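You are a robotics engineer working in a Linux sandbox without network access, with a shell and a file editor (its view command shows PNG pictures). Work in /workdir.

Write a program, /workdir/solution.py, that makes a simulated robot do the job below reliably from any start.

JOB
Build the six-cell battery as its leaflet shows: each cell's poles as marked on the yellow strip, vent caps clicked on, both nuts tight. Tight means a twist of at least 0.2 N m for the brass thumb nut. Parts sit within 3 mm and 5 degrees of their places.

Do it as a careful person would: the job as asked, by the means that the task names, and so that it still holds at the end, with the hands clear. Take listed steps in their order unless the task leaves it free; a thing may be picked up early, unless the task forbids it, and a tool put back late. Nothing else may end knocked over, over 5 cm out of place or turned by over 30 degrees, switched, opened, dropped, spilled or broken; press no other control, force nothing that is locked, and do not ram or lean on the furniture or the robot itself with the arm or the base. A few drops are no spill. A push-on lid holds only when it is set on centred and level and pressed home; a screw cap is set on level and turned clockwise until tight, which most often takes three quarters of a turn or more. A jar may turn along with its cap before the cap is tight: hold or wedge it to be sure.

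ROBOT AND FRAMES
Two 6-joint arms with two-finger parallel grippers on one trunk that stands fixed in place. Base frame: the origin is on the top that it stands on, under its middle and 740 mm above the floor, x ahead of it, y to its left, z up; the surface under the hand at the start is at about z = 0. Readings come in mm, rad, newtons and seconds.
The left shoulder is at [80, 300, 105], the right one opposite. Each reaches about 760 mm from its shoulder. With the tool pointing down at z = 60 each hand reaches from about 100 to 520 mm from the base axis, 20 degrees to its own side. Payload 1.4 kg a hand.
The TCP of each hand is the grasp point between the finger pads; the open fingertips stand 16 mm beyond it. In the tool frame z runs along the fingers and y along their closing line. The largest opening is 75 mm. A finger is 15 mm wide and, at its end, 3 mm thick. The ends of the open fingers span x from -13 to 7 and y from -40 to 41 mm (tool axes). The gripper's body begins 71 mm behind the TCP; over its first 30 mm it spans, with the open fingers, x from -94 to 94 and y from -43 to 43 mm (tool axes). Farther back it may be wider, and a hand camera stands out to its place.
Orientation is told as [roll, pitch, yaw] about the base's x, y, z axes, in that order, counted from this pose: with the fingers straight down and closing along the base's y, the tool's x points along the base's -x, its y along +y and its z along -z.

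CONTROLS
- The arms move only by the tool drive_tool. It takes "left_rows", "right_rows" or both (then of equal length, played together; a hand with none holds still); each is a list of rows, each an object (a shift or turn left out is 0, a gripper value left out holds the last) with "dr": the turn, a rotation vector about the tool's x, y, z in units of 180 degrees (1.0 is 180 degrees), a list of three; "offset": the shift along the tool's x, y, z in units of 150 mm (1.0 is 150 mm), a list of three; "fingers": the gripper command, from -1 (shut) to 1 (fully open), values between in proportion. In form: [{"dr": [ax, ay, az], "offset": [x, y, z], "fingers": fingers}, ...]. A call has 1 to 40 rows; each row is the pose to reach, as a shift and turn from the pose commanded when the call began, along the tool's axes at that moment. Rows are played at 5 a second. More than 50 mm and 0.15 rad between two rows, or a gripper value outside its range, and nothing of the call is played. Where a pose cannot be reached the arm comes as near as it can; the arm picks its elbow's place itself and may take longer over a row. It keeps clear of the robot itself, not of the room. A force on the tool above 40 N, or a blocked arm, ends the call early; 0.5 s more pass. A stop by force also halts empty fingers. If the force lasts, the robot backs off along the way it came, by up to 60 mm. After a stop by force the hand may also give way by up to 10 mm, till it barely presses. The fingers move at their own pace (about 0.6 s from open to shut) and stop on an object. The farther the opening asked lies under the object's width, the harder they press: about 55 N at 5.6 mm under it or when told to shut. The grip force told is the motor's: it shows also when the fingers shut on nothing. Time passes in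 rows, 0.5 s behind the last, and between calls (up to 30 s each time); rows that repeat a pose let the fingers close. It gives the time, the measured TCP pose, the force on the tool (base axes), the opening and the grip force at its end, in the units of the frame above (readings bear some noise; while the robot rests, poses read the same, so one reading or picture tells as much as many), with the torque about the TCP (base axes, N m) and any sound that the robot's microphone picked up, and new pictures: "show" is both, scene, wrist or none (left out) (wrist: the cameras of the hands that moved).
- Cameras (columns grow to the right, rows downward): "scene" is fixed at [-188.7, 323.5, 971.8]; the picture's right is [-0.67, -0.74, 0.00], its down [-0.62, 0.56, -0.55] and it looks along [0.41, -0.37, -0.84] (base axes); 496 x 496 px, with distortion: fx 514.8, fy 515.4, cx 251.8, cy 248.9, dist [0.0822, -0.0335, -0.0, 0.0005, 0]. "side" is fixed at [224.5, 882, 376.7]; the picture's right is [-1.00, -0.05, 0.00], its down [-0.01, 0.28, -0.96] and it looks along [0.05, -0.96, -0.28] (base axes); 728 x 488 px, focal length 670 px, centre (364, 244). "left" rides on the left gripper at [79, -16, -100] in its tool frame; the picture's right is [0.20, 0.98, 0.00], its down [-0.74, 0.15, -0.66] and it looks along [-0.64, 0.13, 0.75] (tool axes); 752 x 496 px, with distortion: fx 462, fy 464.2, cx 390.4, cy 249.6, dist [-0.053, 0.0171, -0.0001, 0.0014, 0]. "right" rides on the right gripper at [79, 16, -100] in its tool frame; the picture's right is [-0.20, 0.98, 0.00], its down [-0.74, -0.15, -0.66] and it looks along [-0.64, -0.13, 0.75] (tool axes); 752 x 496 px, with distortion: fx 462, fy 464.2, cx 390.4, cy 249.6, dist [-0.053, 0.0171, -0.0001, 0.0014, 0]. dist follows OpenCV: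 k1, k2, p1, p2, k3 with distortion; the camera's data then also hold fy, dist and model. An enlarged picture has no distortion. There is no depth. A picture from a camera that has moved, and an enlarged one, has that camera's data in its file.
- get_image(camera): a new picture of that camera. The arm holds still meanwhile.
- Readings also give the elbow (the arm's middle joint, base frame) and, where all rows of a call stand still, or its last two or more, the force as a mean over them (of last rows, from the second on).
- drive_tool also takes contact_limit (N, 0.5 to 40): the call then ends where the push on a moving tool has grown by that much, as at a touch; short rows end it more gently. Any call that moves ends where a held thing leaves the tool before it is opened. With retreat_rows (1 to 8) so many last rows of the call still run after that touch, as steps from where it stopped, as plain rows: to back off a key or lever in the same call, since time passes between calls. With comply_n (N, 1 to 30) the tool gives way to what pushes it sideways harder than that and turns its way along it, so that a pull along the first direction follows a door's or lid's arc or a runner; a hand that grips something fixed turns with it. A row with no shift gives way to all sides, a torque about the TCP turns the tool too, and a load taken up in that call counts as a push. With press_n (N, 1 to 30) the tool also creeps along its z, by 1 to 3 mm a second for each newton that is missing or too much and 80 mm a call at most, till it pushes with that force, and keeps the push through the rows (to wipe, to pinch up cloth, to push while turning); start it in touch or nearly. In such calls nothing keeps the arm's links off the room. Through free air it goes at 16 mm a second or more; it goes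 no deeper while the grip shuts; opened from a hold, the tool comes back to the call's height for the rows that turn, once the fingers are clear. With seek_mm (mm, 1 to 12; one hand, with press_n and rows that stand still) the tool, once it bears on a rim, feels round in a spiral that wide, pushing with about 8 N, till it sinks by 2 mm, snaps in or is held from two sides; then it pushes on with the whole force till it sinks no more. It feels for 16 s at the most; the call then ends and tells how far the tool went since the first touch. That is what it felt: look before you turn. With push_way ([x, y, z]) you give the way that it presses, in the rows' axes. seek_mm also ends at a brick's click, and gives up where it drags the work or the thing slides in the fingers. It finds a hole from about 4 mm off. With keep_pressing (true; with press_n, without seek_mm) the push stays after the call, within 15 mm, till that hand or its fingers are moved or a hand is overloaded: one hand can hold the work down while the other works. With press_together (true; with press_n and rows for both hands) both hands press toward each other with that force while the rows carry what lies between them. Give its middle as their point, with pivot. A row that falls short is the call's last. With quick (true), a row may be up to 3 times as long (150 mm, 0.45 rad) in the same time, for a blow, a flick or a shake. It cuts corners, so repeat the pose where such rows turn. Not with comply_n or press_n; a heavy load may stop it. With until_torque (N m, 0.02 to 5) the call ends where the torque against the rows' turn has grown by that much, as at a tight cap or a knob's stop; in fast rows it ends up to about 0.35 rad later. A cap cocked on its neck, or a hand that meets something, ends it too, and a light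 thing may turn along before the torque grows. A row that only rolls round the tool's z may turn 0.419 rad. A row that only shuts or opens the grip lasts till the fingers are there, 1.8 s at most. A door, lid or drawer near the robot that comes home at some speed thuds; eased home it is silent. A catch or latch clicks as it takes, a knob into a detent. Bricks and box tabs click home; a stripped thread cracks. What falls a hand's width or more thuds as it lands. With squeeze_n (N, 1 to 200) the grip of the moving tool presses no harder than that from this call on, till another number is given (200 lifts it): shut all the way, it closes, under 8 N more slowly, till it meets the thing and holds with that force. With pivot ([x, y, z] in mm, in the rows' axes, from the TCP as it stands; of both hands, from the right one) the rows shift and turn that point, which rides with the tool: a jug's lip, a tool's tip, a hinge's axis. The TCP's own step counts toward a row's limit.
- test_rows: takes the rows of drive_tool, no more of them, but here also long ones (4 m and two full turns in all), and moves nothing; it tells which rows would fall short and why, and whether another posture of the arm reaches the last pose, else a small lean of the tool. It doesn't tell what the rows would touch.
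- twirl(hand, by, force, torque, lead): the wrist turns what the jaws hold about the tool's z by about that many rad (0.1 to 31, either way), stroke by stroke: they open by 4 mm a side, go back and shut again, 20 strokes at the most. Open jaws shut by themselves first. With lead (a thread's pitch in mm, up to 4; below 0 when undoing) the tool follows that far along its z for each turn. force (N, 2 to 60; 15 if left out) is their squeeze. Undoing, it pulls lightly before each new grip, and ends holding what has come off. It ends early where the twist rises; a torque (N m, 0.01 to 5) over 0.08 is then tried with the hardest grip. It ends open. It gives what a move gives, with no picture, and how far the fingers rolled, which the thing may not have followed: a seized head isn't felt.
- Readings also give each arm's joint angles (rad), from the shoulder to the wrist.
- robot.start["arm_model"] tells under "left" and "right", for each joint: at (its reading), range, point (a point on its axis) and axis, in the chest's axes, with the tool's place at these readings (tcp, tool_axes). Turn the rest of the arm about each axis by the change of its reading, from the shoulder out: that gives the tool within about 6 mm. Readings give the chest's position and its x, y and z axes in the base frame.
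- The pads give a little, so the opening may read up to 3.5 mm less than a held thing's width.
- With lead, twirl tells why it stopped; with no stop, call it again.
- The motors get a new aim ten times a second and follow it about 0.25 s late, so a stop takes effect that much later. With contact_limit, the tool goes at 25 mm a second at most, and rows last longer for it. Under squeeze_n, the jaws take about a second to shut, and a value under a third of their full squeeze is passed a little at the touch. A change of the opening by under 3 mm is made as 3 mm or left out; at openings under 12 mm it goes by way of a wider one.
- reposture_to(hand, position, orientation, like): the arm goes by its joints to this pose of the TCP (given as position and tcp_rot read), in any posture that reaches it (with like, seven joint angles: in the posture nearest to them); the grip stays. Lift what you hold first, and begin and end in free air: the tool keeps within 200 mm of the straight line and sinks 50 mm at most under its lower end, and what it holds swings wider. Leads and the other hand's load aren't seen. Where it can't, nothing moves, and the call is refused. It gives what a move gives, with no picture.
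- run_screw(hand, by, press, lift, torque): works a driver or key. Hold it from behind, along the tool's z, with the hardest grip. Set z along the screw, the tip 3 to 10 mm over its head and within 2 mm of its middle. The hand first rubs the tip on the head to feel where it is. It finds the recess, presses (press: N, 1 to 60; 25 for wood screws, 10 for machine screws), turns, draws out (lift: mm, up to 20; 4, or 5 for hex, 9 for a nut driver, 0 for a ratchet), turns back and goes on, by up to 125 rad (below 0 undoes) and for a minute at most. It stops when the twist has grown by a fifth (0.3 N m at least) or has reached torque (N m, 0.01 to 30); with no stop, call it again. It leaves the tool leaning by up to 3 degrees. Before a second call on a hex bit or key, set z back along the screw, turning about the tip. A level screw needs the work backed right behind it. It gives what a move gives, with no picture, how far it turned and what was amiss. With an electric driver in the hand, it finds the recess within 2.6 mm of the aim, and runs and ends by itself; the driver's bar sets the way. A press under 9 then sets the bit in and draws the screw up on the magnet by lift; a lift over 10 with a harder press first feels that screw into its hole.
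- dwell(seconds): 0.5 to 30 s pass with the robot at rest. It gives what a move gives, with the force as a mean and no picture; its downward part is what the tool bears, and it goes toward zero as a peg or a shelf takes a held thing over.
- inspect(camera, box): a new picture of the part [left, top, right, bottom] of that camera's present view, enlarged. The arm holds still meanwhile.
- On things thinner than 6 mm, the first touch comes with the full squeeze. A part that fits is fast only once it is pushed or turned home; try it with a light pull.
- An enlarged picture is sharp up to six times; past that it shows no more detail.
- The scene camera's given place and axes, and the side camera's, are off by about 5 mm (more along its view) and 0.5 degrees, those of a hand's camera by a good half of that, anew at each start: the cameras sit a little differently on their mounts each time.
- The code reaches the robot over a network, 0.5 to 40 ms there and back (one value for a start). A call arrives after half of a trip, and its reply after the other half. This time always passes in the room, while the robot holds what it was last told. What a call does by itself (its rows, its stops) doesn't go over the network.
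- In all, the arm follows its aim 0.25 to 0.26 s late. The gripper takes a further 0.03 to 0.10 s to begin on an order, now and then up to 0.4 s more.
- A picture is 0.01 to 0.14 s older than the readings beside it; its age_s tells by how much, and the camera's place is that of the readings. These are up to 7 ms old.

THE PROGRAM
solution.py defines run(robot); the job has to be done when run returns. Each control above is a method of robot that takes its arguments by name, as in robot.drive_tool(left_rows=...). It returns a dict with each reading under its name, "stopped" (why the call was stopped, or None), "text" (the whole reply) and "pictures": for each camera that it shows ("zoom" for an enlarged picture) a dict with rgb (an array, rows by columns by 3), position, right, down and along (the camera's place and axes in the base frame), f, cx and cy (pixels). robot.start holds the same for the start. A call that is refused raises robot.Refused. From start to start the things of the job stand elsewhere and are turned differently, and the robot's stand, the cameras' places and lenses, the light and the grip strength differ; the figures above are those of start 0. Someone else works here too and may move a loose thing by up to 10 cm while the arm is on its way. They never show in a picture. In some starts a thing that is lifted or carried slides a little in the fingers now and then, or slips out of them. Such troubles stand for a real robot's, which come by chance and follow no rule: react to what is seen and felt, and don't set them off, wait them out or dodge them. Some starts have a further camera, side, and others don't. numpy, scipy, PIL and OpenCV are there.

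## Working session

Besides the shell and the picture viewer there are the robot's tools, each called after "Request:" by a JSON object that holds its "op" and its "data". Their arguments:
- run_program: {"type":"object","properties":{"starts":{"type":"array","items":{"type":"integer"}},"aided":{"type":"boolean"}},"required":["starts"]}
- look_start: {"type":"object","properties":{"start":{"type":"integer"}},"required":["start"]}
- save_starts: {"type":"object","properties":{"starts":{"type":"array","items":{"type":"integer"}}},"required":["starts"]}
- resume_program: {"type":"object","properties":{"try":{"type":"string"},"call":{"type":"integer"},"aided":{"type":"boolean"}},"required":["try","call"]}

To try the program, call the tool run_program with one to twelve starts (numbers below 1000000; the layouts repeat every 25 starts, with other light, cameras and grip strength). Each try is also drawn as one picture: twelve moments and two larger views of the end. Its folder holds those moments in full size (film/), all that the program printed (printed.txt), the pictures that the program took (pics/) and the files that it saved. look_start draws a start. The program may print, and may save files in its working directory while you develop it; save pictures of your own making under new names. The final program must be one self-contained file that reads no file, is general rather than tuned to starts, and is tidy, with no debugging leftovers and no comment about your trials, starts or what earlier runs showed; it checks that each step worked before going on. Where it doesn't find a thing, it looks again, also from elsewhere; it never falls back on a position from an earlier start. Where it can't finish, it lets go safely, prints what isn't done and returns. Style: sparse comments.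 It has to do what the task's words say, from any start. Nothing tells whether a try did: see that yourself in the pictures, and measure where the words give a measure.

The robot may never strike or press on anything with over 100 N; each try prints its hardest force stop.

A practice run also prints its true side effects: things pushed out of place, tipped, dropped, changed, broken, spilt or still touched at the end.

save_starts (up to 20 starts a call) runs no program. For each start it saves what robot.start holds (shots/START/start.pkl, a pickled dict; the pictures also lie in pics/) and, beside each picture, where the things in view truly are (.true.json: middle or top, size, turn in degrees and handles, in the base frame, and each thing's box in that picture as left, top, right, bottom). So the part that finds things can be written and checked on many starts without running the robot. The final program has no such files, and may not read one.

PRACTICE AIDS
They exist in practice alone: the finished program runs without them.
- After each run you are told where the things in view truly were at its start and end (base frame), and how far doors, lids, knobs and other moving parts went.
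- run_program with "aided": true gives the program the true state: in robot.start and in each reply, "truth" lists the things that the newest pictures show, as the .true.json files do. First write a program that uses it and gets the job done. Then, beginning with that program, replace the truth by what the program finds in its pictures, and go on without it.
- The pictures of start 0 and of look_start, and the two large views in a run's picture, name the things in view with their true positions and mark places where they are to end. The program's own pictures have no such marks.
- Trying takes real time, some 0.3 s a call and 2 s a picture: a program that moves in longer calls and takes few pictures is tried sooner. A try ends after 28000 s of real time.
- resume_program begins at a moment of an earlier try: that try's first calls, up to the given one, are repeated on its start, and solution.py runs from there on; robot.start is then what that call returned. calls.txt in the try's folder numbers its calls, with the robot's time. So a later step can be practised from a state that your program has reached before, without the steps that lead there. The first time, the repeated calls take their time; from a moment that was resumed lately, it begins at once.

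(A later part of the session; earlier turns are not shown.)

```bash
cd /workdir; wc -l src/*.py solution.py; cat dev/r_res.py; cat dev/hooks.py; cat dev/mk.sh; cat dev/sum.sh
```

```text
   173 src/10_geometry.py
   265 src/20_shapes.py
   242 src/30_view.py
    91 src/40_belief.py
   170 src/50_arm.py
   336 src/60_world.py
   116 src/70_space.py
   247 src/80_rig.py
   234 src/85_plan.py
   495 src/90_job.py
  2507 solution.py
  4876 total
def run(robot):
    D.most=420
    play(resumed(robot,'/workdir/runs/023_start2/job0041.pkl'))


# ======== dev hooks
import pickle, time, os, traceback, gzip
np.set_printoptions(precision=2, suppress=True, linewidth=200)
import sys, types, builtins
_m=types.ModuleType('sol'); sys.modules['sol']=_m
for _k,_v in list(globals().items()):
    if isinstance(_v,type) and _v.__module__==__name__: _v.__module__='sol'; setattr(_m,_k,_v)
_f=open('log.txt','w')
def print(*a,**k):
    builtins.print(*a,file=_f,flush=True,**k)
    if str(a[0]).startswith(('Not done','The battery')): builtins.print(str(a[0])[:120])
class D: most=1900; n=0; t=0; pics=0; save=True; truth=None; verbose=True; t0=time.time(); log=[]; tints=[]
def canvas(v):
    im=np.clip(v.rgb[:,:,::-1],0,255).astype(np.uint8).copy(); im[v.clear==0]=im[v.clear==0]//2+np.uint8([40,0,40]); return im
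def draw(im,v,fit,txt):
    if not hasattr(fit,'line'): return
    uv=v.pixels(move(fit.T,fit.line.P))
    for p,h in zip(uv,fit.hit): cv2.circle(im,tuple(int(x) for x in np.round(p*16)),13,(0,255,0) if h>.5 else (255,0,255),-1,cv2.LINE_AA,4)
    cv2.putText(im,txt,tuple(int(x) for x in uv.mean(0)+[10,-10]),0,.5,(255,255,0) if fit.good else (0,0,255),1,cv2.LINE_AA)
class Spy:
    def __init__(s,r): s.r=r; s.start=r.start; s.Refused=r.Refused
    def __getattr__(s,k):
        f=getattr(s.r,k)
        def g(**kw):
            r=f(**kw); D.n+=1; D.t=r.get('time_s',D.t); D.last=r
            if r.get('truth'): D.truth=r['truth']
            if r.get('stopped'): print('   STOP',D.n,r['stopped'])
            for l in r['text'].split('\n'):
                if 'sound' in l.lower() or 'heard' in l.lower(): print('   SOUND',D.n,l[:150])
            return r
        return g
def wrapm(cls,name):
    def deco(f):
        old=getattr(cls,name); setattr(cls,name,lambda s,*a,**k:f(old,s,*a,**k))
    return deco
FITS={}
@wrapm(World,'fit')
def _(old,s,view,camera,thing,*a):
    f=old(s,view,camera,thing,*a)
    if hasattr(f,'line') and not view.fixed and f.hit.mean()>.6 and f.count>20 and norm(f.T[:3,3])<260:
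        uv,n,_=f.line.project(view,f.T); k=np.nonzero(f.hit>.7)[0][::3]; D.tints.append(np.c_[f.line.inner[k],tint(view.at(view.rgb,(uv-2.5*n)[k]))].astype(np.float16))
    if thing not in FITS or f.score>FITS[thing].score or f.good: FITS[thing]=f
    return f
@wrapm(World,'forget')
def _(old,s,t): print('   forget',t.kind,t.where()[:3,3]); return old(s,t)
@wrapm(World,'enter')
def _(old,s,t): print('   found',t.kind,t.middle()[:2].round(),'z %.0f up'%t.middle()[2],t.where()[2,:3],'%.2f'%t.fit.score,'call',D.n); return old(s,t)
@wrapm(Rig,'take_in')
def _(old,s,view,*a,**k):
    FITS.clear(); r=old(s,view,*a,**k)
    if D.save:
        im=canvas(view)
        for t,f in FITS.items(): draw(im,view,f,'%s %.2f'%(t.kind[:3],f.score))
        cv2.putText(im,str(D.n),(5,20),0,.7,(255,255,255),2); cv2.imwrite('v%04d.jpg'%D.n,im,[1,80])
    if D.verbose: print('   look',D.n,'S' if view.fixed else 'W',' '.join('%s%s%.0f'%(t.kind[:3],'=' if f.good else '!',100*f.score) for t,f in FITS.items()))
    return r
@wrapm(Rig,'drive')
def _(old,s,arm,C,**k):
    q,c=arm.q.copy(),arm.aimed.copy(); b=(arm.band.copy(),arm.sag(arm.q).copy())
    try: return old(s,arm,C,**k)
    finally: D.log.append(dict(n=D.n,t=D.t,arm=arm.name,q0=q,c0=c,C=np.array(C)[-4:],rows=len(C),q=arm.q.copy(),band=b[0],sag=b[1],F=arm.force,Tq=arm.torque,w=arm.width,held=arm.held and arm.held.kind))
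@wrapm(Rig,'settle')
def _(old,s,arm,goal,point,within,*a,**k):
    e=lambda:np.r_[move(goal,point)-move(arm.where(),point),turn_of(goal@inv(arm.where()))/DEG]; e0=e(); n=D.n; r=old(s,arm,goal,point,within,*a,**k)
    if D.verbose: print('   settle',n,D.n-n,e0.round(1),'->',e().round(1),r)
    return r
def dump(obj,name):
    rig=getattr(obj,'rig',obj); r=rig.robot; rig.robot=None
    for v in rig.frames.values(): v.rgb=v.code=None
    try: pickle.dump((obj,D.n),gzip.open(name,"wb",1))
    finally: rig.robot=r
def save_world(rig,robot):
    W=rig.world
    pickle.dump(robot.start.get('truth'),open('truth.pkl','wb'))
    pickle.dump(dict(things=[(t.kind,t.where()) for t in W.shown()],floor=W.floor.__dict__,strip=W.strip,marks=W.marks,arms=[dict(stand=a.stand.T,bend=a.bend.value,mount=a.mount.T) for a in rig.arms]),open('world.pkl','wb'))
def tell(cls,name,fmt):
    @wrapm(cls,name)
    def _(old,s,*a,**k):
        t=time.process_time(); n=D.n
        r=old(s,*a,**k); x=fmt(s,r,*a)
        if x is not None: print('  %s %d-%d %.1fs'%(name,n,D.n,time.process_time()-t),x)
        return r
def tiltof(T): return np.degrees(np.arcsin(np.clip(-T[2,0],-1,1)))
tell(Planner,'choose',lambda s,r,*a:'none' if r[0]==np.inf else 'cost %.1f %s %s at %s -> %s'%(r[0],r[1].name,r[2].kind,r[2].where()[:2,3].round(),[(p.name,*p.where()[:2,3].round().tolist(),round(lean(p.T)/DEG)) if p.holder is None else p.name for p in r[3]]))
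tell(Job,'hold',lambda s,r,arm,p:'w %.1f q %s'%(arm.width,arm.q))
tell(Job,'take',lambda s,r,arm,p,l:'w %.1f in hand %s %s'%(arm.width,p.T[:3,3],p.T[:3,2]))
tell(Job,'insert',lambda s,r,arm,p,pl,seat:'%s %s off %s rel %s F %s q %s'%(pl.name,r,np.array(s.offset(p,seat())),p.where()[:3,3]-seat()[:3,3],arm.force,arm.q))
tell(Job,'check',lambda s,r,arm,p,pl,t:'%s off %s rel %s'%(pl.name,np.array(s.offset(p,pl.where()@t)),(inv(pl.where())@p.where())[:3,3]))
tell(Space,'route',lambda s,r,*a:'margin %.0f'%(r[1]*18) if r[1]<1 else None)
@wrapm(Job,'advance')
def _(old,s):
    if D.n>D.most: raise SystemError('too long')
    dump(s,'job%04d.pkl'%D.n); print('ADVANCE',D.n,'t=%.0f'%D.t,'cpu=%.0f'%time.process_time(),'done',sum(bool(p.part) for l in s.steps for p in l),'things',len(s.world.things)); return old(s)
def resumed(robot,path):
    job,D.n=pickle.load(gzip.open(path)); job.rig.robot=Spy(robot)
    for t in job.world.things: t.shape=SHAPES[t.kind]; t.__dict__.setdefault('misses',0); t.__dict__.setdefault('sightings',5)
    for a in job.rig.arms: a.__dict__.setdefault('adrift',False)
    job.world.__dict__.setdefault('upsets',[]); job.__dict__.setdefault('doubt',False); job.__dict__.setdefault('known',len(job.world.things))
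    for l in job.steps:
        for p in l: p.__dict__.setdefault('rest',p.T)
    for a in job.rig.arms: a.read(robot.start)
    return job
def play(job):
    try:
        try: job.build()
        except Trouble as e: print('Giving up:',e); builtins.print('Giving up:',e)
        job.finish()
    except Exception as e: print(traceback.format_exc()); builtins.print(repr(e))
    print('END',D.n,D.t,'real %.0f'%(time.time()-D.t0)); finish(job)
TQ=[]
@wrapm(Job,'torque')
def _(old,s,*a):
    r=old(s,*a); TQ.append(r); return r
def _w(s,r,arm,nut,*a):
    t=np.array(TQ); TQ.clear(); return 'torque %.2f h %.2f %s'%(r,nut.T[2,3]-NUT_SEAT,(100*t).round().astype(int))
tell(Job,'wring',_w)
tell(Planner,'stroke',lambda s,r,*a:'%s %d deg tilt %.0f'%(r[0].name,5*len(r[1])-5,tiltof(r[1][0])))
@wrapm(Job,'screw')
def _(old,s,p,l):
    dump(s,'job%04d.pkl'%D.n); print('SCREW',p.name,l,D.n,D.t); return old(s,p,l)
@wrapm(Job,'recover')
def _(old,s):
    dump(s,'job%04d.pkl'%D.n); print('RECOVER',D.n,D.t,[(a.name,a.where()[:3,3].round(),a.width) for a in s.rig.arms if abs(a.q-a.rest).max()>.1]); return old(s)
def finish(job):
    pickle.dump(D.log,open('log.pkl','wb')); dump(job,'end.pkl')
    if D.tints: np.save('tints.npy',np.vstack(D.tints))
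@wrapm(Job,'watch')
def _(old,s,arm,part,place):
    r=old(s,arm,part,place)
    if place.holder and part.kind in ('cover','nut'):
        b=place.base().guess(); c=s.belief.cov((b@(inv(b.T)@part.where())).inv()@part.guess()); d=np.sqrt(np.diag(c)); n=nudge_of(inv(place.where())@part.where())
        print('   watch',r,'sd',d[:3],d[3:]/DEG,'rel',n[:3],n[3:]/DEG)
    return r
#!/bin/bash
# mk.sh [extra dev files]: builds solution.py
cd /workdir; cat src/*.py > solution.py; for f in "$@"; do cat dev/$f.py >> solution.py; done; python3 -m py_compile solution.py && wc -l solution.py
#!/bin/bash
for d in /workdir/runs/$1; do echo "== $(basename $d)"; grep -h "Trying\|Giving\|STOP\|Not done\|The battery\|^END\|Error\|RECOVER\|insert.* False\|heard: [^s]\|not back" $d/log.txt | cut -c1-${2:-170}; done
```

```bash
cd /workdir; cat src/90_job.py
```

```text
# ---------------------------------------------------------------- the job

def allow(mm, up, tilt, yaw):
    return np.array([mm, mm, up, tilt * DEG, tilt * DEG, yaw * DEG])


class Job:
    # How near a part must be over its place before it goes down.
    AIM = dict(cell=allow(1.2, 2.5, 1.5, 2), cap=allow(0.6, 1.5, 2.5, 30), link=allow(0.8, 1.5, 2.5, 2),
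               cover=allow(0.8, 2, 1, 0.35), nut=allow(0.5, 1.5, 2, 30))

    # Where else to aim if it doesn't go in: mm along and across the line of sight, and degrees. For the rest, and for the cover.
    TRIES = ([(0, 0, 0), (1.5, 0, 0), (-1.5, 0, 0), (0, 1.2, 0), (0, -1.2, 0), (3, 0, 0), (-3, 0, 0)],
             [(0, 0, 0), (0, 0, 0), (0, 0, 0.7), (0, 0, -0.7), (2, 0, 0), (-2, 0, 0), (0, 2, 0), (0, -2, 0)])

    # Twists (N m) as read, with the joints' friction: from where a nut bears, and where it is well tight.
    SNUG, TIGHT = 0.18, 0.5

    def __init__(self, robot):
        self.rig = Rig(robot)
        self.world, self.space, self.belief = self.rig.world, self.rig.space, self.rig.belief
        self.planner, self.steps, self.rounds = Planner(self.rig), [], []
        self.part, self.shaken, self.doubt, self.known = None, False, False, 0

    def lay_out(self):
        """The leaflet's steps. The carrier's frame has the strip at -y and pocket 1 at -x."""
        rig, world = self.rig, self.world
        if not rig.explore(lambda: world.all('carrier')):
            raise Trouble('the carrier is not to be found')
        carrier = world.all('carrier')[0]
        for _ in range(3):
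            side = int(world.strip < 0)
            if abs(world.strip) > 5 and (abs(world.marks[side]) > 2).sum() >= 3:
                break
            out = carrier.where()[:3, 1] * (2 * side - 1)
            marks = move(carrier.where(), np.outer(np.arange(6) - 2.5, PITCH * X) + 25 * Z) + 32 * out
            rig.view_from_above(rig.arms, marks, np.ones(6), out)
        if not world.strip:
            raise Trouble('the yellow strip was not seen')
        side = int(world.strip < 0)
        red_first = (world.marks[side] * (-1) ** np.arange(6)).sum() * (1 - 2 * side) >= 0
        carrier.become(carrier.guess() @ flat(0, 0, np.pi * side))
        pockets = [Place('cell', f'cell {i + 1}', carrier, flat((i - 2.5) * PITCH, 0, np.pi * ((i % 2 == 0) != red_first), FLOOR)) for i in range(6)]
        caps = [Place('cap', f'vent cap {i + 1}', pocket, pose(LID * Z)) for i, pocket in enumerate(pockets)]
        links = [Place('link', f'link {i + 1}-{i + 2}', carrier, flat((i - 2) * PITCH, POST * (-1) ** i, 0, FLOOR + COLLAR), pockets[i:i + 2])
                 for i in range(5)]
        cover = Place('cover', 'the cover', carrier, pose(COVER_SEAT * Z))
        nuts = [Place('nut', f'thumb nut {i + 1}', carrier, pose((x, 0, NUT_SEAT + THREAD_START))) for i, x in enumerate((-STUD, STUD))]
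        self.steps = [pockets[::2], pockets[1::2], caps, links[::2], links[1::2], [cover], nuts]
        # One nut run home alone would tip the cover, so the other is brought down to it first.
        self.rounds = [(nuts[0], 0.6), (nuts[1], None), (nuts[0], None), (nuts[1], None)]

    def line(self, arm, T, grasp, rises):
        Q, leans = arm.column(T[None], grasp[None], np.asarray(rises, float))
        if np.isinf(leans).any():
            raise Trouble(f'out of the {arm.name} arm\'s reach')
        return Q[0]

    def rise(self, arm, T, height, speed=0.6):
        """Straight up from here, or leaning about T where reach runs out."""
        Q, leans = arm.column(T[None], (inv(T) @ arm.where())[None], np.linspace(0, height, 12)[1:])
        if np.isfinite(leans[0, 0]):
            self.rig.glide(arm, Q[np.isfinite(leans)], speed)

    def sight(self, arm, T, grasp, height, point):
        """Takes the hand over T, set back as far as its camera needs to have the point in view."""
        back = unit((T @ grasp)[:3, 0] * (1, 1, 0))
        ways = np.array([(k, h) for h in (1, 0.8, 0.6) for k in (0, 25, 50, 80, 120)])
        Q, leans = arm.column(np.array([pose(k * back + h * height * Z) @ T for k, h in ways]), grasp, np.zeros(1))
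        Q, leans = Q[:, 0], leans[:, 0]
        eyes = arm.where(Q) @ arm.mount.T
        P = ((point - eyes[:, :3, 3])[:, None] @ eyes[:, :3, :3])[:, 0]
        gaps = self.space.gaps(arm, Q, max(arm.opening, arm.width * bool(arm.held)), arm.held and move(arm.held.T, arm.held.shape.bulk))
        cost = 30 * np.maximum(-0.3 - P[:, 1] / P[:, 2], 0) + ways @ (0.01, -3) + 30 * np.exp(-gaps.min(1) / 4) + leans
        cost[leans > (22 * DEG if arm.held and arm.held.kind == 'cell' else 1)] += 50
        self.rig.travel(arm, Q[cost.argmin()])

    def take(self, arm, part, later):
        rig, grips, kind = self.rig, self.planner.grips(part), part.kind
        rises, choice = self.planner.rises(kind, self.planner.sunk(part)), None
        for attempt in range(5):
            costs = self.planner.at_part(arm, part) + later
            if choice is not None and costs[choice] < costs.min() + 2 and part.fit and norm(part.where()[:3, 3] - T[:3, 3]) < 15:
                break
            choice = np.unravel_index(costs.argmin(), costs.shape)
            if np.isinf(costs[choice]):
                raise Trouble(f'no way to take the {kind} as it now lies')
            turned, grasp, width = grips.turns[choice[0]], grips.poses[choice[1]], grips.widths[choice[1]]
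            T = part.where() @ turned
            arm.opening = min(width + 22, 75)
            self.sight(arm, T, grasp, rises[2] + 45 - 15 * (attempt % 2), move(T, part.shape.key))
            rig.look(arm, part)
            if part.lost or self.planner.grips(part) is not grips:
                raise Trouble(f'the {kind} does not lie as it did')
        else:
            raise Trouble(f'the {kind} was not seen well')
        Q = self.line(arm, part.where() @ turned, grasp, rises)
        spares = np.array([22, 16, 11, self.planner.spare])
        gaps = np.array([self.space.gaps(arm, Q, width + spare, skip=part)[:, 2:].min() for spare in spares])
        spare = spares[np.argmax(np.minimum(gaps, spares / 2) + 0.01 * spares)]
        arm.opening, room = min(width + spare, 75), np.clip(min(gaps[spares == spare][0], spare / 2) / 3, 1, 2.5)
        rig.travel(arm, Q[2], 0.6)
        if part not in rig.look(arm, part, most=4, seek=False):
            raise Trouble(f'the {kind} is not under the hand')
        T = part.where() @ turned
        rig.settle(arm, pose(rises[2] * Z) @ T @ grasp, grips.pad, allow(room, 5, 4, 4), 5)
        rig.glide(arm, self.line(arm, T, grasp, rises[1::-1]), 0.3)
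        if not rig.settle(arm, T @ grasp, grips.pad, allow(1.8, 1.3, 3, 3 if kind != 'cover' else 1.5) * (1, 1, 1, 1, 1, 9 if len(grips.turns) > 2 and not part.fallen() else 1), 6):
            if norm(move(arm.where(), grips.pad) - move(T @ grasp, grips.pad)) > 4:
                raise Trouble(f'the fingers did not get round the {kind}')
        rig.shut(arm)
        if not width - 4.5 < arm.width < width + 2.5:
            raise Trouble(f'the fingers missed the {kind}')
        self.hold(arm, part)
        self.rise(arm, arm.held.where(), grips.top)
        rig.look(arm, part, most=3)

    def hold(self, arm, part):
        """The part now rides with the hand, squared and centred between the fingers."""
        floor = self.world.floor
        floor.votes[floor.near(part, 15) & (not self.planner.sunk(part))] = 2
        part.pass_to(arm)
        arm.held, arm.gripped = part, arm.width
        self.unsettle(part, 1.0, 2.0)
        pinch = part.shape.key[2] * Z
        across = part.T[1, :3]
        axes = [Z] if len(GRIPS[part.kind].turns) > 2 else [Z, np.eye(3)[abs(across[:2]).argmin()]]
        rows = [np.r_[across, np.cross(pinch, across)]] + [np.r_[0, 0, 0, np.cross(axis, across)] for axis in axes]
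        misses = np.r_[-move(part.T, pinch)[1], -(axes @ across)]
        self.belief.measure(Guess(None, rows @ part.A), misses, [0.3, 0.01, 0.01][:len(rows)])

    def unsettle(self, part, mm, deg):
        A = adjoint(pose(part.shape.key[2] * Z))
        part.loosen(A @ spread(mm, deg) @ A.T)

    def offset(self, part, seat):
        """How far a part is from its seat: sideways and upward (mm), tilt and turn (degrees)."""
        T = inv(seat) @ part.where()
        count = len(GRIPS[part.kind].turns)
        return norm(T[:2, 3]), T[2, 3], lean(T) / DEG, abs(wrap(yaw_of(T) * count)) / count / DEG * (count < 3)

    def watch(self, arm, part, place):
        """Looks at a part and at what it goes onto."""
        near = [p.part for p in place.pockets] + [place.base()] * (place.base() is not None)
        good = self.rig.look(arm, part, *near, most=3 + len(near), seek=False)
        if part.kind == 'nut' and place.holder and part is arm.held:
            self.rig.overlook(move(place.where(), [0 * Z]), part, place.base(), detail=2.6, seek=False)
        placed = lambda: any(t.kind == 'carrier' or isinstance(t.holder, Thing) for t in good)
        if place.holder and (part.kind == 'cover' or not placed()):
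            carrier = self.steps[0][0].holder
            good += self.rig.overlook(move(carrier.where(), carrier.shape.bulk), part, carrier, detail=1.3, seek=False)
            if carrier.lost or not (placed() or part.kind == 'cover'):
                raise Trouble(f'the place of {place.name} is not where it was')
        return part in good

    def put(self, arm, places):
        rig, part = self.rig, arm.held
        kind, grips = part.kind, GRIPS[part.kind]
        costs = {place: self.planner.at_place(arm, place, part)[:, 0] for place in places}
        place = min(costs, key=lambda p: costs[p].min())
        if np.isinf(costs[place].min()):
            return self.set_down(arm)
        turned, rises = grips.turns[costs[place].argmin()], self.planner.rises(kind, place.entry)
        seat = lambda: place.where() @ turned
        line = lambda heights: self.line(arm, seat(), inv(part.T), heights)
        self.unsettle(part, 0.3, 0.7)
        aside = 70 * seat()[:3, 1] * np.sign(seat()[:3, 1] @ (arm.chain.base - seat()[:3, 3])) * (kind == 'cover' and place.entry > 0)
        self.sight(arm, pose(aside) @ seat(), inv(part.T), rises[-1], move(seat(), place.entry * Z))
        rig.look(arm, part, place.base())
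        rig.travel(arm, line(rises)[-1], then=line(np.linspace(rises[-1], place.entry + 8, 8)), speed=0.6)
        self.watch(arm, part, place)
        if place.holder is None:
            rig.glide(arm, line([3, -1]), 0.15, False)
        else:
            ahead = unit((part.where() - arm.camera().T)[:3, 3] * (1, 1, 0))
            for along, across, twist in self.TRIES[kind == 'cover']:
                shift = pose(along * ahead + across * np.cross(Z, ahead))
                if self.insert(arm, part, place, lambda: shift @ seat() @ flat(0, 0, twist * DEG)):
                    break
                rig.glide(arm, line(np.linspace(self.offset(part, seat())[1], place.entry + 6, 5)[1:]), 0.2)
                self.watch(arm, part, place)
            else:
                raise Trouble(f'{place.name} does not go in')
            self.seated(part, place, seat())
        self.let_go(arm, place.base())
        self.check(arm, part, place, turned)

    def insert(self, arm, part, place, seat):
        rig, within, entry = self.rig, self.AIM[part.kind], place.entry
        height = lambda: self.offset(part, seat())[1]
        drop = np.eye(6)[1] / (norm(seat()[:2, 3] - arm.chain.base[:2]) - arm.chain.OUT)
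        for attempt in range(4):
            hover = arm.where(self.line(arm, seat(), inv(part.T), [entry - 1])[0] - 4.5 * drop)
            if attempt and rig.settle(arm, hover, part.T[:3, 3], within, 0):
                break
            rig.settle(arm, hover, part.T[:3, 3], within)
            self.watch(arm, part, place)
            if self.offset(part, seat())[0] > 20:
                break
        if self.offset(part, seat())[0] > 5:
            raise Trouble(f'{place.name} cannot be brought over its place')
        rig.drive(arm, arm.commands(arm.q + np.linspace(0, height() - entry + 6, 7)[[1, 2, 3, 4, 5, 6, 6], None] * drop))
        for force in (4, 7):
            if height() > entry - 3.5:
                self.press(arm, part, force)
        if part.kind == 'nut':
            return self.start_thread(arm, part, height)
        if height() > entry - 3:
            return False
        if part.kind == 'cap':
            return self.snap(arm, part)
        rig.glide(arm, self.line(arm, seat(), inv(part.T), np.linspace(height(), -1.5, 4)[1:]), 0.15, False)
        self.unsettle(part, 0.7, 1.5)
        place.base().loosen(place.base().resting(0.7, 0.3))
        self.watch(arm, part, place)
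        _, up, tilt, _ = self.offset(part, seat())
        return up < 3.5 and tilt < (2 if part.kind == 'cover' else 7)

    def press(self, arm, part, force):
        self.rig.drive(arm, [arm.q + arm.sag(arm.q) + arm.strain(arm.q, -force * Z, part.T[:3, 3])] * 2)

    def snap(self, arm, part):
        for force in range(8, 33, 4):
            self.press(arm, part, force)
            snapped = 'snap' in self.rig.heard
            if snapped:
                break
        self.press(arm, part, 0)
        return snapped

    def twist(self, arm, Q, push, speed):
        Q = arm.paced(Q, speed)
        Q = np.vstack([Q, Q[-1]])
        self.rig.drive(arm, arm.commands(Q) + [arm.strain(q, -push * Z, GRIPS['nut'].pad) for q in Q])

    def start_thread(self, arm, nut, height):
        """Turns the nut to and fro under a light push till it has dropped over the stud's tip."""
        for _ in range(2):
            T = pose(nut.where()[:3, 3])
            Q, free = (a[len(a) // 2:] for a in self.planner.sweep(arm, T, inv(T) @ arm.where(), nut))
            path = Q[:1 + np.argmin(np.r_[free[1:23], 0])]
            self.twist(arm, path, 3, 0.5)
            if height() < 5:
                break
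            self.twist(arm, path[::-1], 3, 0.5)
            if height() >= 5:
                break
        return height() < 5

    def seated(self, part, place, seat):
        """A part that has gone home shows where it was in the hand, which betters the aim with the next one."""
        base = place.base().guess()
        off = (base @ (inv(base.T) @ seat)).inv() @ part.guess()
        self.belief.measure(Guess(None, off.A[:2]), -nudge_of(off.T)[:2], [0.6, 0.6])

    def let_go(self, arm, holder):
        rig, part = self.rig, arm.held
        T = part.where()
        spares = np.array([14, 10, 7, 5])
        gaps = np.array([self.space.gaps(arm, arm.q, arm.gripped + spare + 1.5)[0, 4:].min() for spare in spares])
        part.pass_to(holder)
        arm.held = None
        rig.release(arm, arm.gripped + 1.5 + spares[np.argmax(np.minimum(gaps, spares / 2))])
        self.rise(arm, T, GRIPS[part.kind].clear + 15, 0.3)

    def sits(self, part, place, play=1.0):
        seats = place.where() @ GRIPS[part.kind].turns[:2]
        side, up, tilt, turn = min((self.offset(part, seat) for seat in seats), key=lambda off: off[3])
        return side < 2 * play and abs(up) < (5 if part.kind == 'nut' else 1.6 * play) and max(tilt, turn) < 3.3 * play

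    def check(self, arm, part, place, turned):
        """Makes sure that a part that was let go sits as it should, by a second look from elsewhere if need be."""
        rig, grips, seat = self.rig, GRIPS[part.kind], place.where() @ turned
        if place.holder is None:
            part.restart(place.rest, np.zeros((6, 6)))
            part.loosen(part.resting(3 + 20 * lean(inv(place.T) @ place.rest), 4))
            part.moves += 1
            self.rise(arm, seat, grips.top - grips.clear - 15)
            return rig.look(arm, part)
        home, doubt = inv(part.holder.where()) @ seat, spread((1.2, 1.2, 3.5 if part.kind == 'nut' else 1.2), 2)
        place.part = part
        for look in range(5):
            part.restart(home, doubt * (1, 1, 1, 9, 9)[look])
            if look > 1:
                rig.view_from_above([arm], move(seat, part.shape.bulk), np.ones(len(part.shape.bulk)), wanted=[part])
            seen = bool(part.fit) if look > 1 else self.watch(arm, part, place)
            if not look:
                self.rise(arm, seat, grips.top - grips.clear - 15)
            if seen and self.sits(part, place, 1 + 0.1 * look):
                return
            if part.kind == 'cap' and look:
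                return part.restart(home, doubt / 9)
            if seen and look > 2:
                break
        place.part = None
        if seen:
            part.pass_to(None)
        else:
            self.world.forget(part)
        raise Trouble(f'{place.name} does not sit right')

    def set_down(self, arm):
        places = [place for places in self.steps for place in places if place.kind == arm.held.kind and not place.part]
        spot = self.loosely(lambda: self.planner.relay(arm, arm.held, 0, self.planner.ends(places)))[1]
        if spot is None:
            raise Trouble(f'no spot to set the {arm.held.kind} down on')
        self.put(arm, [spot])

    def loosely(self, plan):
        """A plan with the usual room for the fingers, or else with less."""
        for self.planner.spare in (8.0, 4.0, 1.0):
            if np.isfinite((way := plan())[0]):
                break
        return way

    def torque(self, arm, nut):
        """The twist (N m) with which the nut resists a clockwise turn, the joints' friction included."""
        return arm.torque[2] + np.cross(arm.where()[:3, 3] - nut.where()[:3, 3], arm.force)[2] / 1000

    def wring(self, arm, nut, path, torque, near):
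        """One stroke, in shorter steps near the seat and in the hardest grip once the nut bears. Returns its last twist."""
        at, end, firm = 0, len(path) - 1, torque > self.SNUG
        self.rig.shut(arm, 200 if firm else 25)
        if not 22 < arm.width < 27.5:
            raise Trouble('the fingers missed a nut')
        last = 0
        while at < end:
            degrees = np.clip((0.9 - last) / 0.2, 1, 4) if firm else 30 if near else 360
            to = min(at + degrees / 5, end)
            Q = between(np.linspace(at, to, 2 + int(to - at)), np.arange(end + 1), path)
            if firm:
                self.rig.drive(arm, arm.commands(Q)[[-1, -1]])
            else:
                self.twist(arm, Q[1:], 1, 0.9)
            at, before, last = to, last, self.torque(arm, nut)
            torque = min((before + last) / 2, last) if firm else min(last, self.TIGHT)
            if torque > self.TIGHT:
                break
            if torque > self.SNUG and not firm and at < end:
                self.rig.shut(arm)
                firm = True
        self.rig.release(arm, NUT_OPENING)
        if torque <= self.TIGHT:
            self.rig.glide(arm, path[::-1])
        nut.T = nut.T @ pose(-THREAD_PITCH * at / 72 * Z)
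        nut.loosen(spread((0, 0, 0.3), 0))
        return torque

    def screw(self, place, level=None):
        """Runs a nut down, stroke by stroke, to that height over the level cover; or else till it is tight."""
        rig, nut, cover = self.rig, place.part, self.steps[-2][0].part
        self.part, height = nut, lambda: nut.T[2, 3] - NUT_SEAT
        nut.restart(pose((place.T[0, 3], 0, nut.T[2, 3])), spread((0.2, 0.2, 1), 0.3))
        arm, poses = self.planner.stroke(nut, place.where() @ pose(-THREAD_START * Z))
        arm.opening = NUT_OPENING
        self.sight(arm, nut.where(), poses[0], 60, nut.where()[:3, 3])
        rig.look(arm, nut, place.base())
        rig.travel(arm, self.line(arm, nut.where(), poses[0], [17])[0], 0.6)
        if not self.watch(arm, nut, place):
            raise Trouble(f'{place.name} is not under the hand')
        rig.glide(arm, self.line(arm, nut.where(), poses[0], [8, 0]), 0.3)
        torque = self.TIGHT * place.tight
        for _ in range(6 + 900 // len(poses)):
            cover.loosen(spread(0.15, 0.05))
            self.watch(arm, nut, place)
            if level is not None and height() < level + 2 * (torque > self.SNUG):
                break
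            rig.settle(arm, nut.where() @ poses[0], GRIPS['nut'].pad, allow(2, 1.5, 3, 6), 3)
            torque = self.wring(arm, nut, arm.solve(nut.where() @ poses)[0], torque, height() < 1.5 or torque > self.SNUG)
            place.tight = torque > self.TIGHT
            if place.tight:
                break
        else:
            raise Trouble(f'{place.name} does not run down')
        self.rise(arm, nut.where(), 50, 0.4)

    def audit(self):
        """Opens again each place whose part has been knocked off it. Returns whether there was one."""
        rig, carrier = self.rig, self.steps[0][0].holder
        places = [place for places in self.steps[3:] for place in places if place.part]
        places = [place for place in places if place.kind == places[-1].kind]
        if places:
            rig.overlook(move(carrier.where(), carrier.shape.bulk), *(place.part for place in places), detail=1.4, seek=False)
        for place in places:
            part = place.part
            part.misses = min(part.misses, 1)
            for _ in range(3):
                if part.misses in (1, 2):
                    part.loosen(spread(0.7, 1))
                    rig.view_from_above(rig.arms, move(part.where(), part.shape.bulk), np.ones(len(part.shape.bulk)), wanted=[part])
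            if part.misses > 2:
                place.part, place.tight = None, False
                self.world.forget(part)
        self.doubt = False
        return not all(place.part for place in places)

    def advance(self):
        """Makes one move toward the first step that isn't done."""
        rig, world, carrier = self.rig, self.world, self.steps[0][0].holder
        places = next((left for places in self.steps if (left := [place for place in places if not place.part])), None)
        if carrier.lost:
            rig.overlook(world.floor.grid[world.floor.near(carrier, 100)])
        for arm in rig.arms:
            if arm.held:
                return self.set_down(arm) if carrier.lost or arm.held.failures % 3 == 2 else self.put(arm, places)
        if not carrier.lost and (self.doubt or places and places[0].kind == 'cover') and self.audit():
            return
        if not places:
            self.screw(*self.rounds[0])
            return self.rounds.pop(0)
        kind = places[0].kind
        if not rig.explore(lambda: world.loose(kind) and not carrier.lost):
            raise Trouble(f'no {"carrier" if carrier.lost else kind} is to be found')
        astray = [part for part in world.loose(kind) if self.planner.sunk(part) and part.failures < 3]
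        cost, arm, part, targets, later = self.loosely(lambda: self.planner.choose(astray or world.loose(kind), places))
        if np.isinf(cost):
            for part in world.loose(kind):
                part.failures += 1
                rig.view_from_above(rig.arms, move(part.where(), part.shape.bulk), np.ones(len(part.shape.bulk)), wanted=[part])
            rig.explore(lambda: kind not in world.missing(), 4)
            raise Trouble(f'no {kind} can be brought to its place')
        self.part, self.known = part, len(world.things)
        self.take(arm, part, later)
        self.put(arm, targets)

    def recover(self):
        """Gets a working hand clear, and finds out how things stand."""
        rig, world, drop = self.rig, self.world, None
        for arm in rig.arms:
            if arm.held and arm.width < arm.gripped - 4:
                drop = arm.held.middle()
                world.forget(arm.held)
                arm.held = None
            if not arm.held and not arm.opening:
                rig.release(arm, max(arm.width + 12, 40 * (drop is not None)))
            if abs(arm.q - arm.rest).max() > 0.1:
                T = arm.held.where() if arm.held else arm.where()
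                self.rise(arm, T, np.clip(170 - T[2, 3], 10, 70), 0.4)
                rig.look(arm, arm.held)
        if drop is not None:
            P = world.floor.grid[::2, ::2][norm(world.floor.grid[::2, ::2, :2] - drop[:2]) < 130] + 20 * Z
            for _ in range(2):
                rig.view_from_above(rig.arms, P, np.exp(-(norm(P[:, :2] - drop[:2]) / 90) ** 2))
            rig.explore(lambda: len(world.things) >= self.known, 4)
        self.shaken, self.doubt = False, True

    def insist(self, step, patience):
        """Repeats a step till it goes through."""
        for left in range(patience, -1, -1):
            try:
                if self.shaken:
                    self.recover()
                return step()
            except Trouble as trouble:
                self.shaken = True
                if not left:
                    raise
                print('Trying again:', trouble)
                if self.part:
                    self.part.failures += 1

    def build(self):
        if not self.steps:
            self.insist(self.rig.survey, 3)
            self.insist(self.lay_out, 3)
        for _ in range(80):
            if self.rounds:
                self.insist(self.advance, 9)

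    def clear(self, arm):
        if arm.held:
            self.set_down(arm)
        self.rig.travel(arm, PARK)

    def finish(self):
        """Sets down what is still held, takes the hands away, and tells what isn't done."""
        for arm in sorted(self.rig.arms, key=lambda arm: not arm.held):
            try:
                self.insist(lambda: self.clear(arm), 3)
            except Trouble as trouble:
                print(f'The {arm.name} hand is not back at rest:', trouble)
        undone = [f'{place.name} is not in place' for places in self.steps for place in places if not place.part]
        undone += [f'{place.name} is not tight' for places in self.steps[-1:] for place in places if not place.tight]
        print('Not done: ' + ('; '.join(undone) or 'the whole job') if undone or not self.steps else 'The battery is built.')


def run(robot):
    job = Job(robot)
    try:
        job.build()
    except Trouble as trouble:
        print('Giving up:', trouble)
    job.finish()
```

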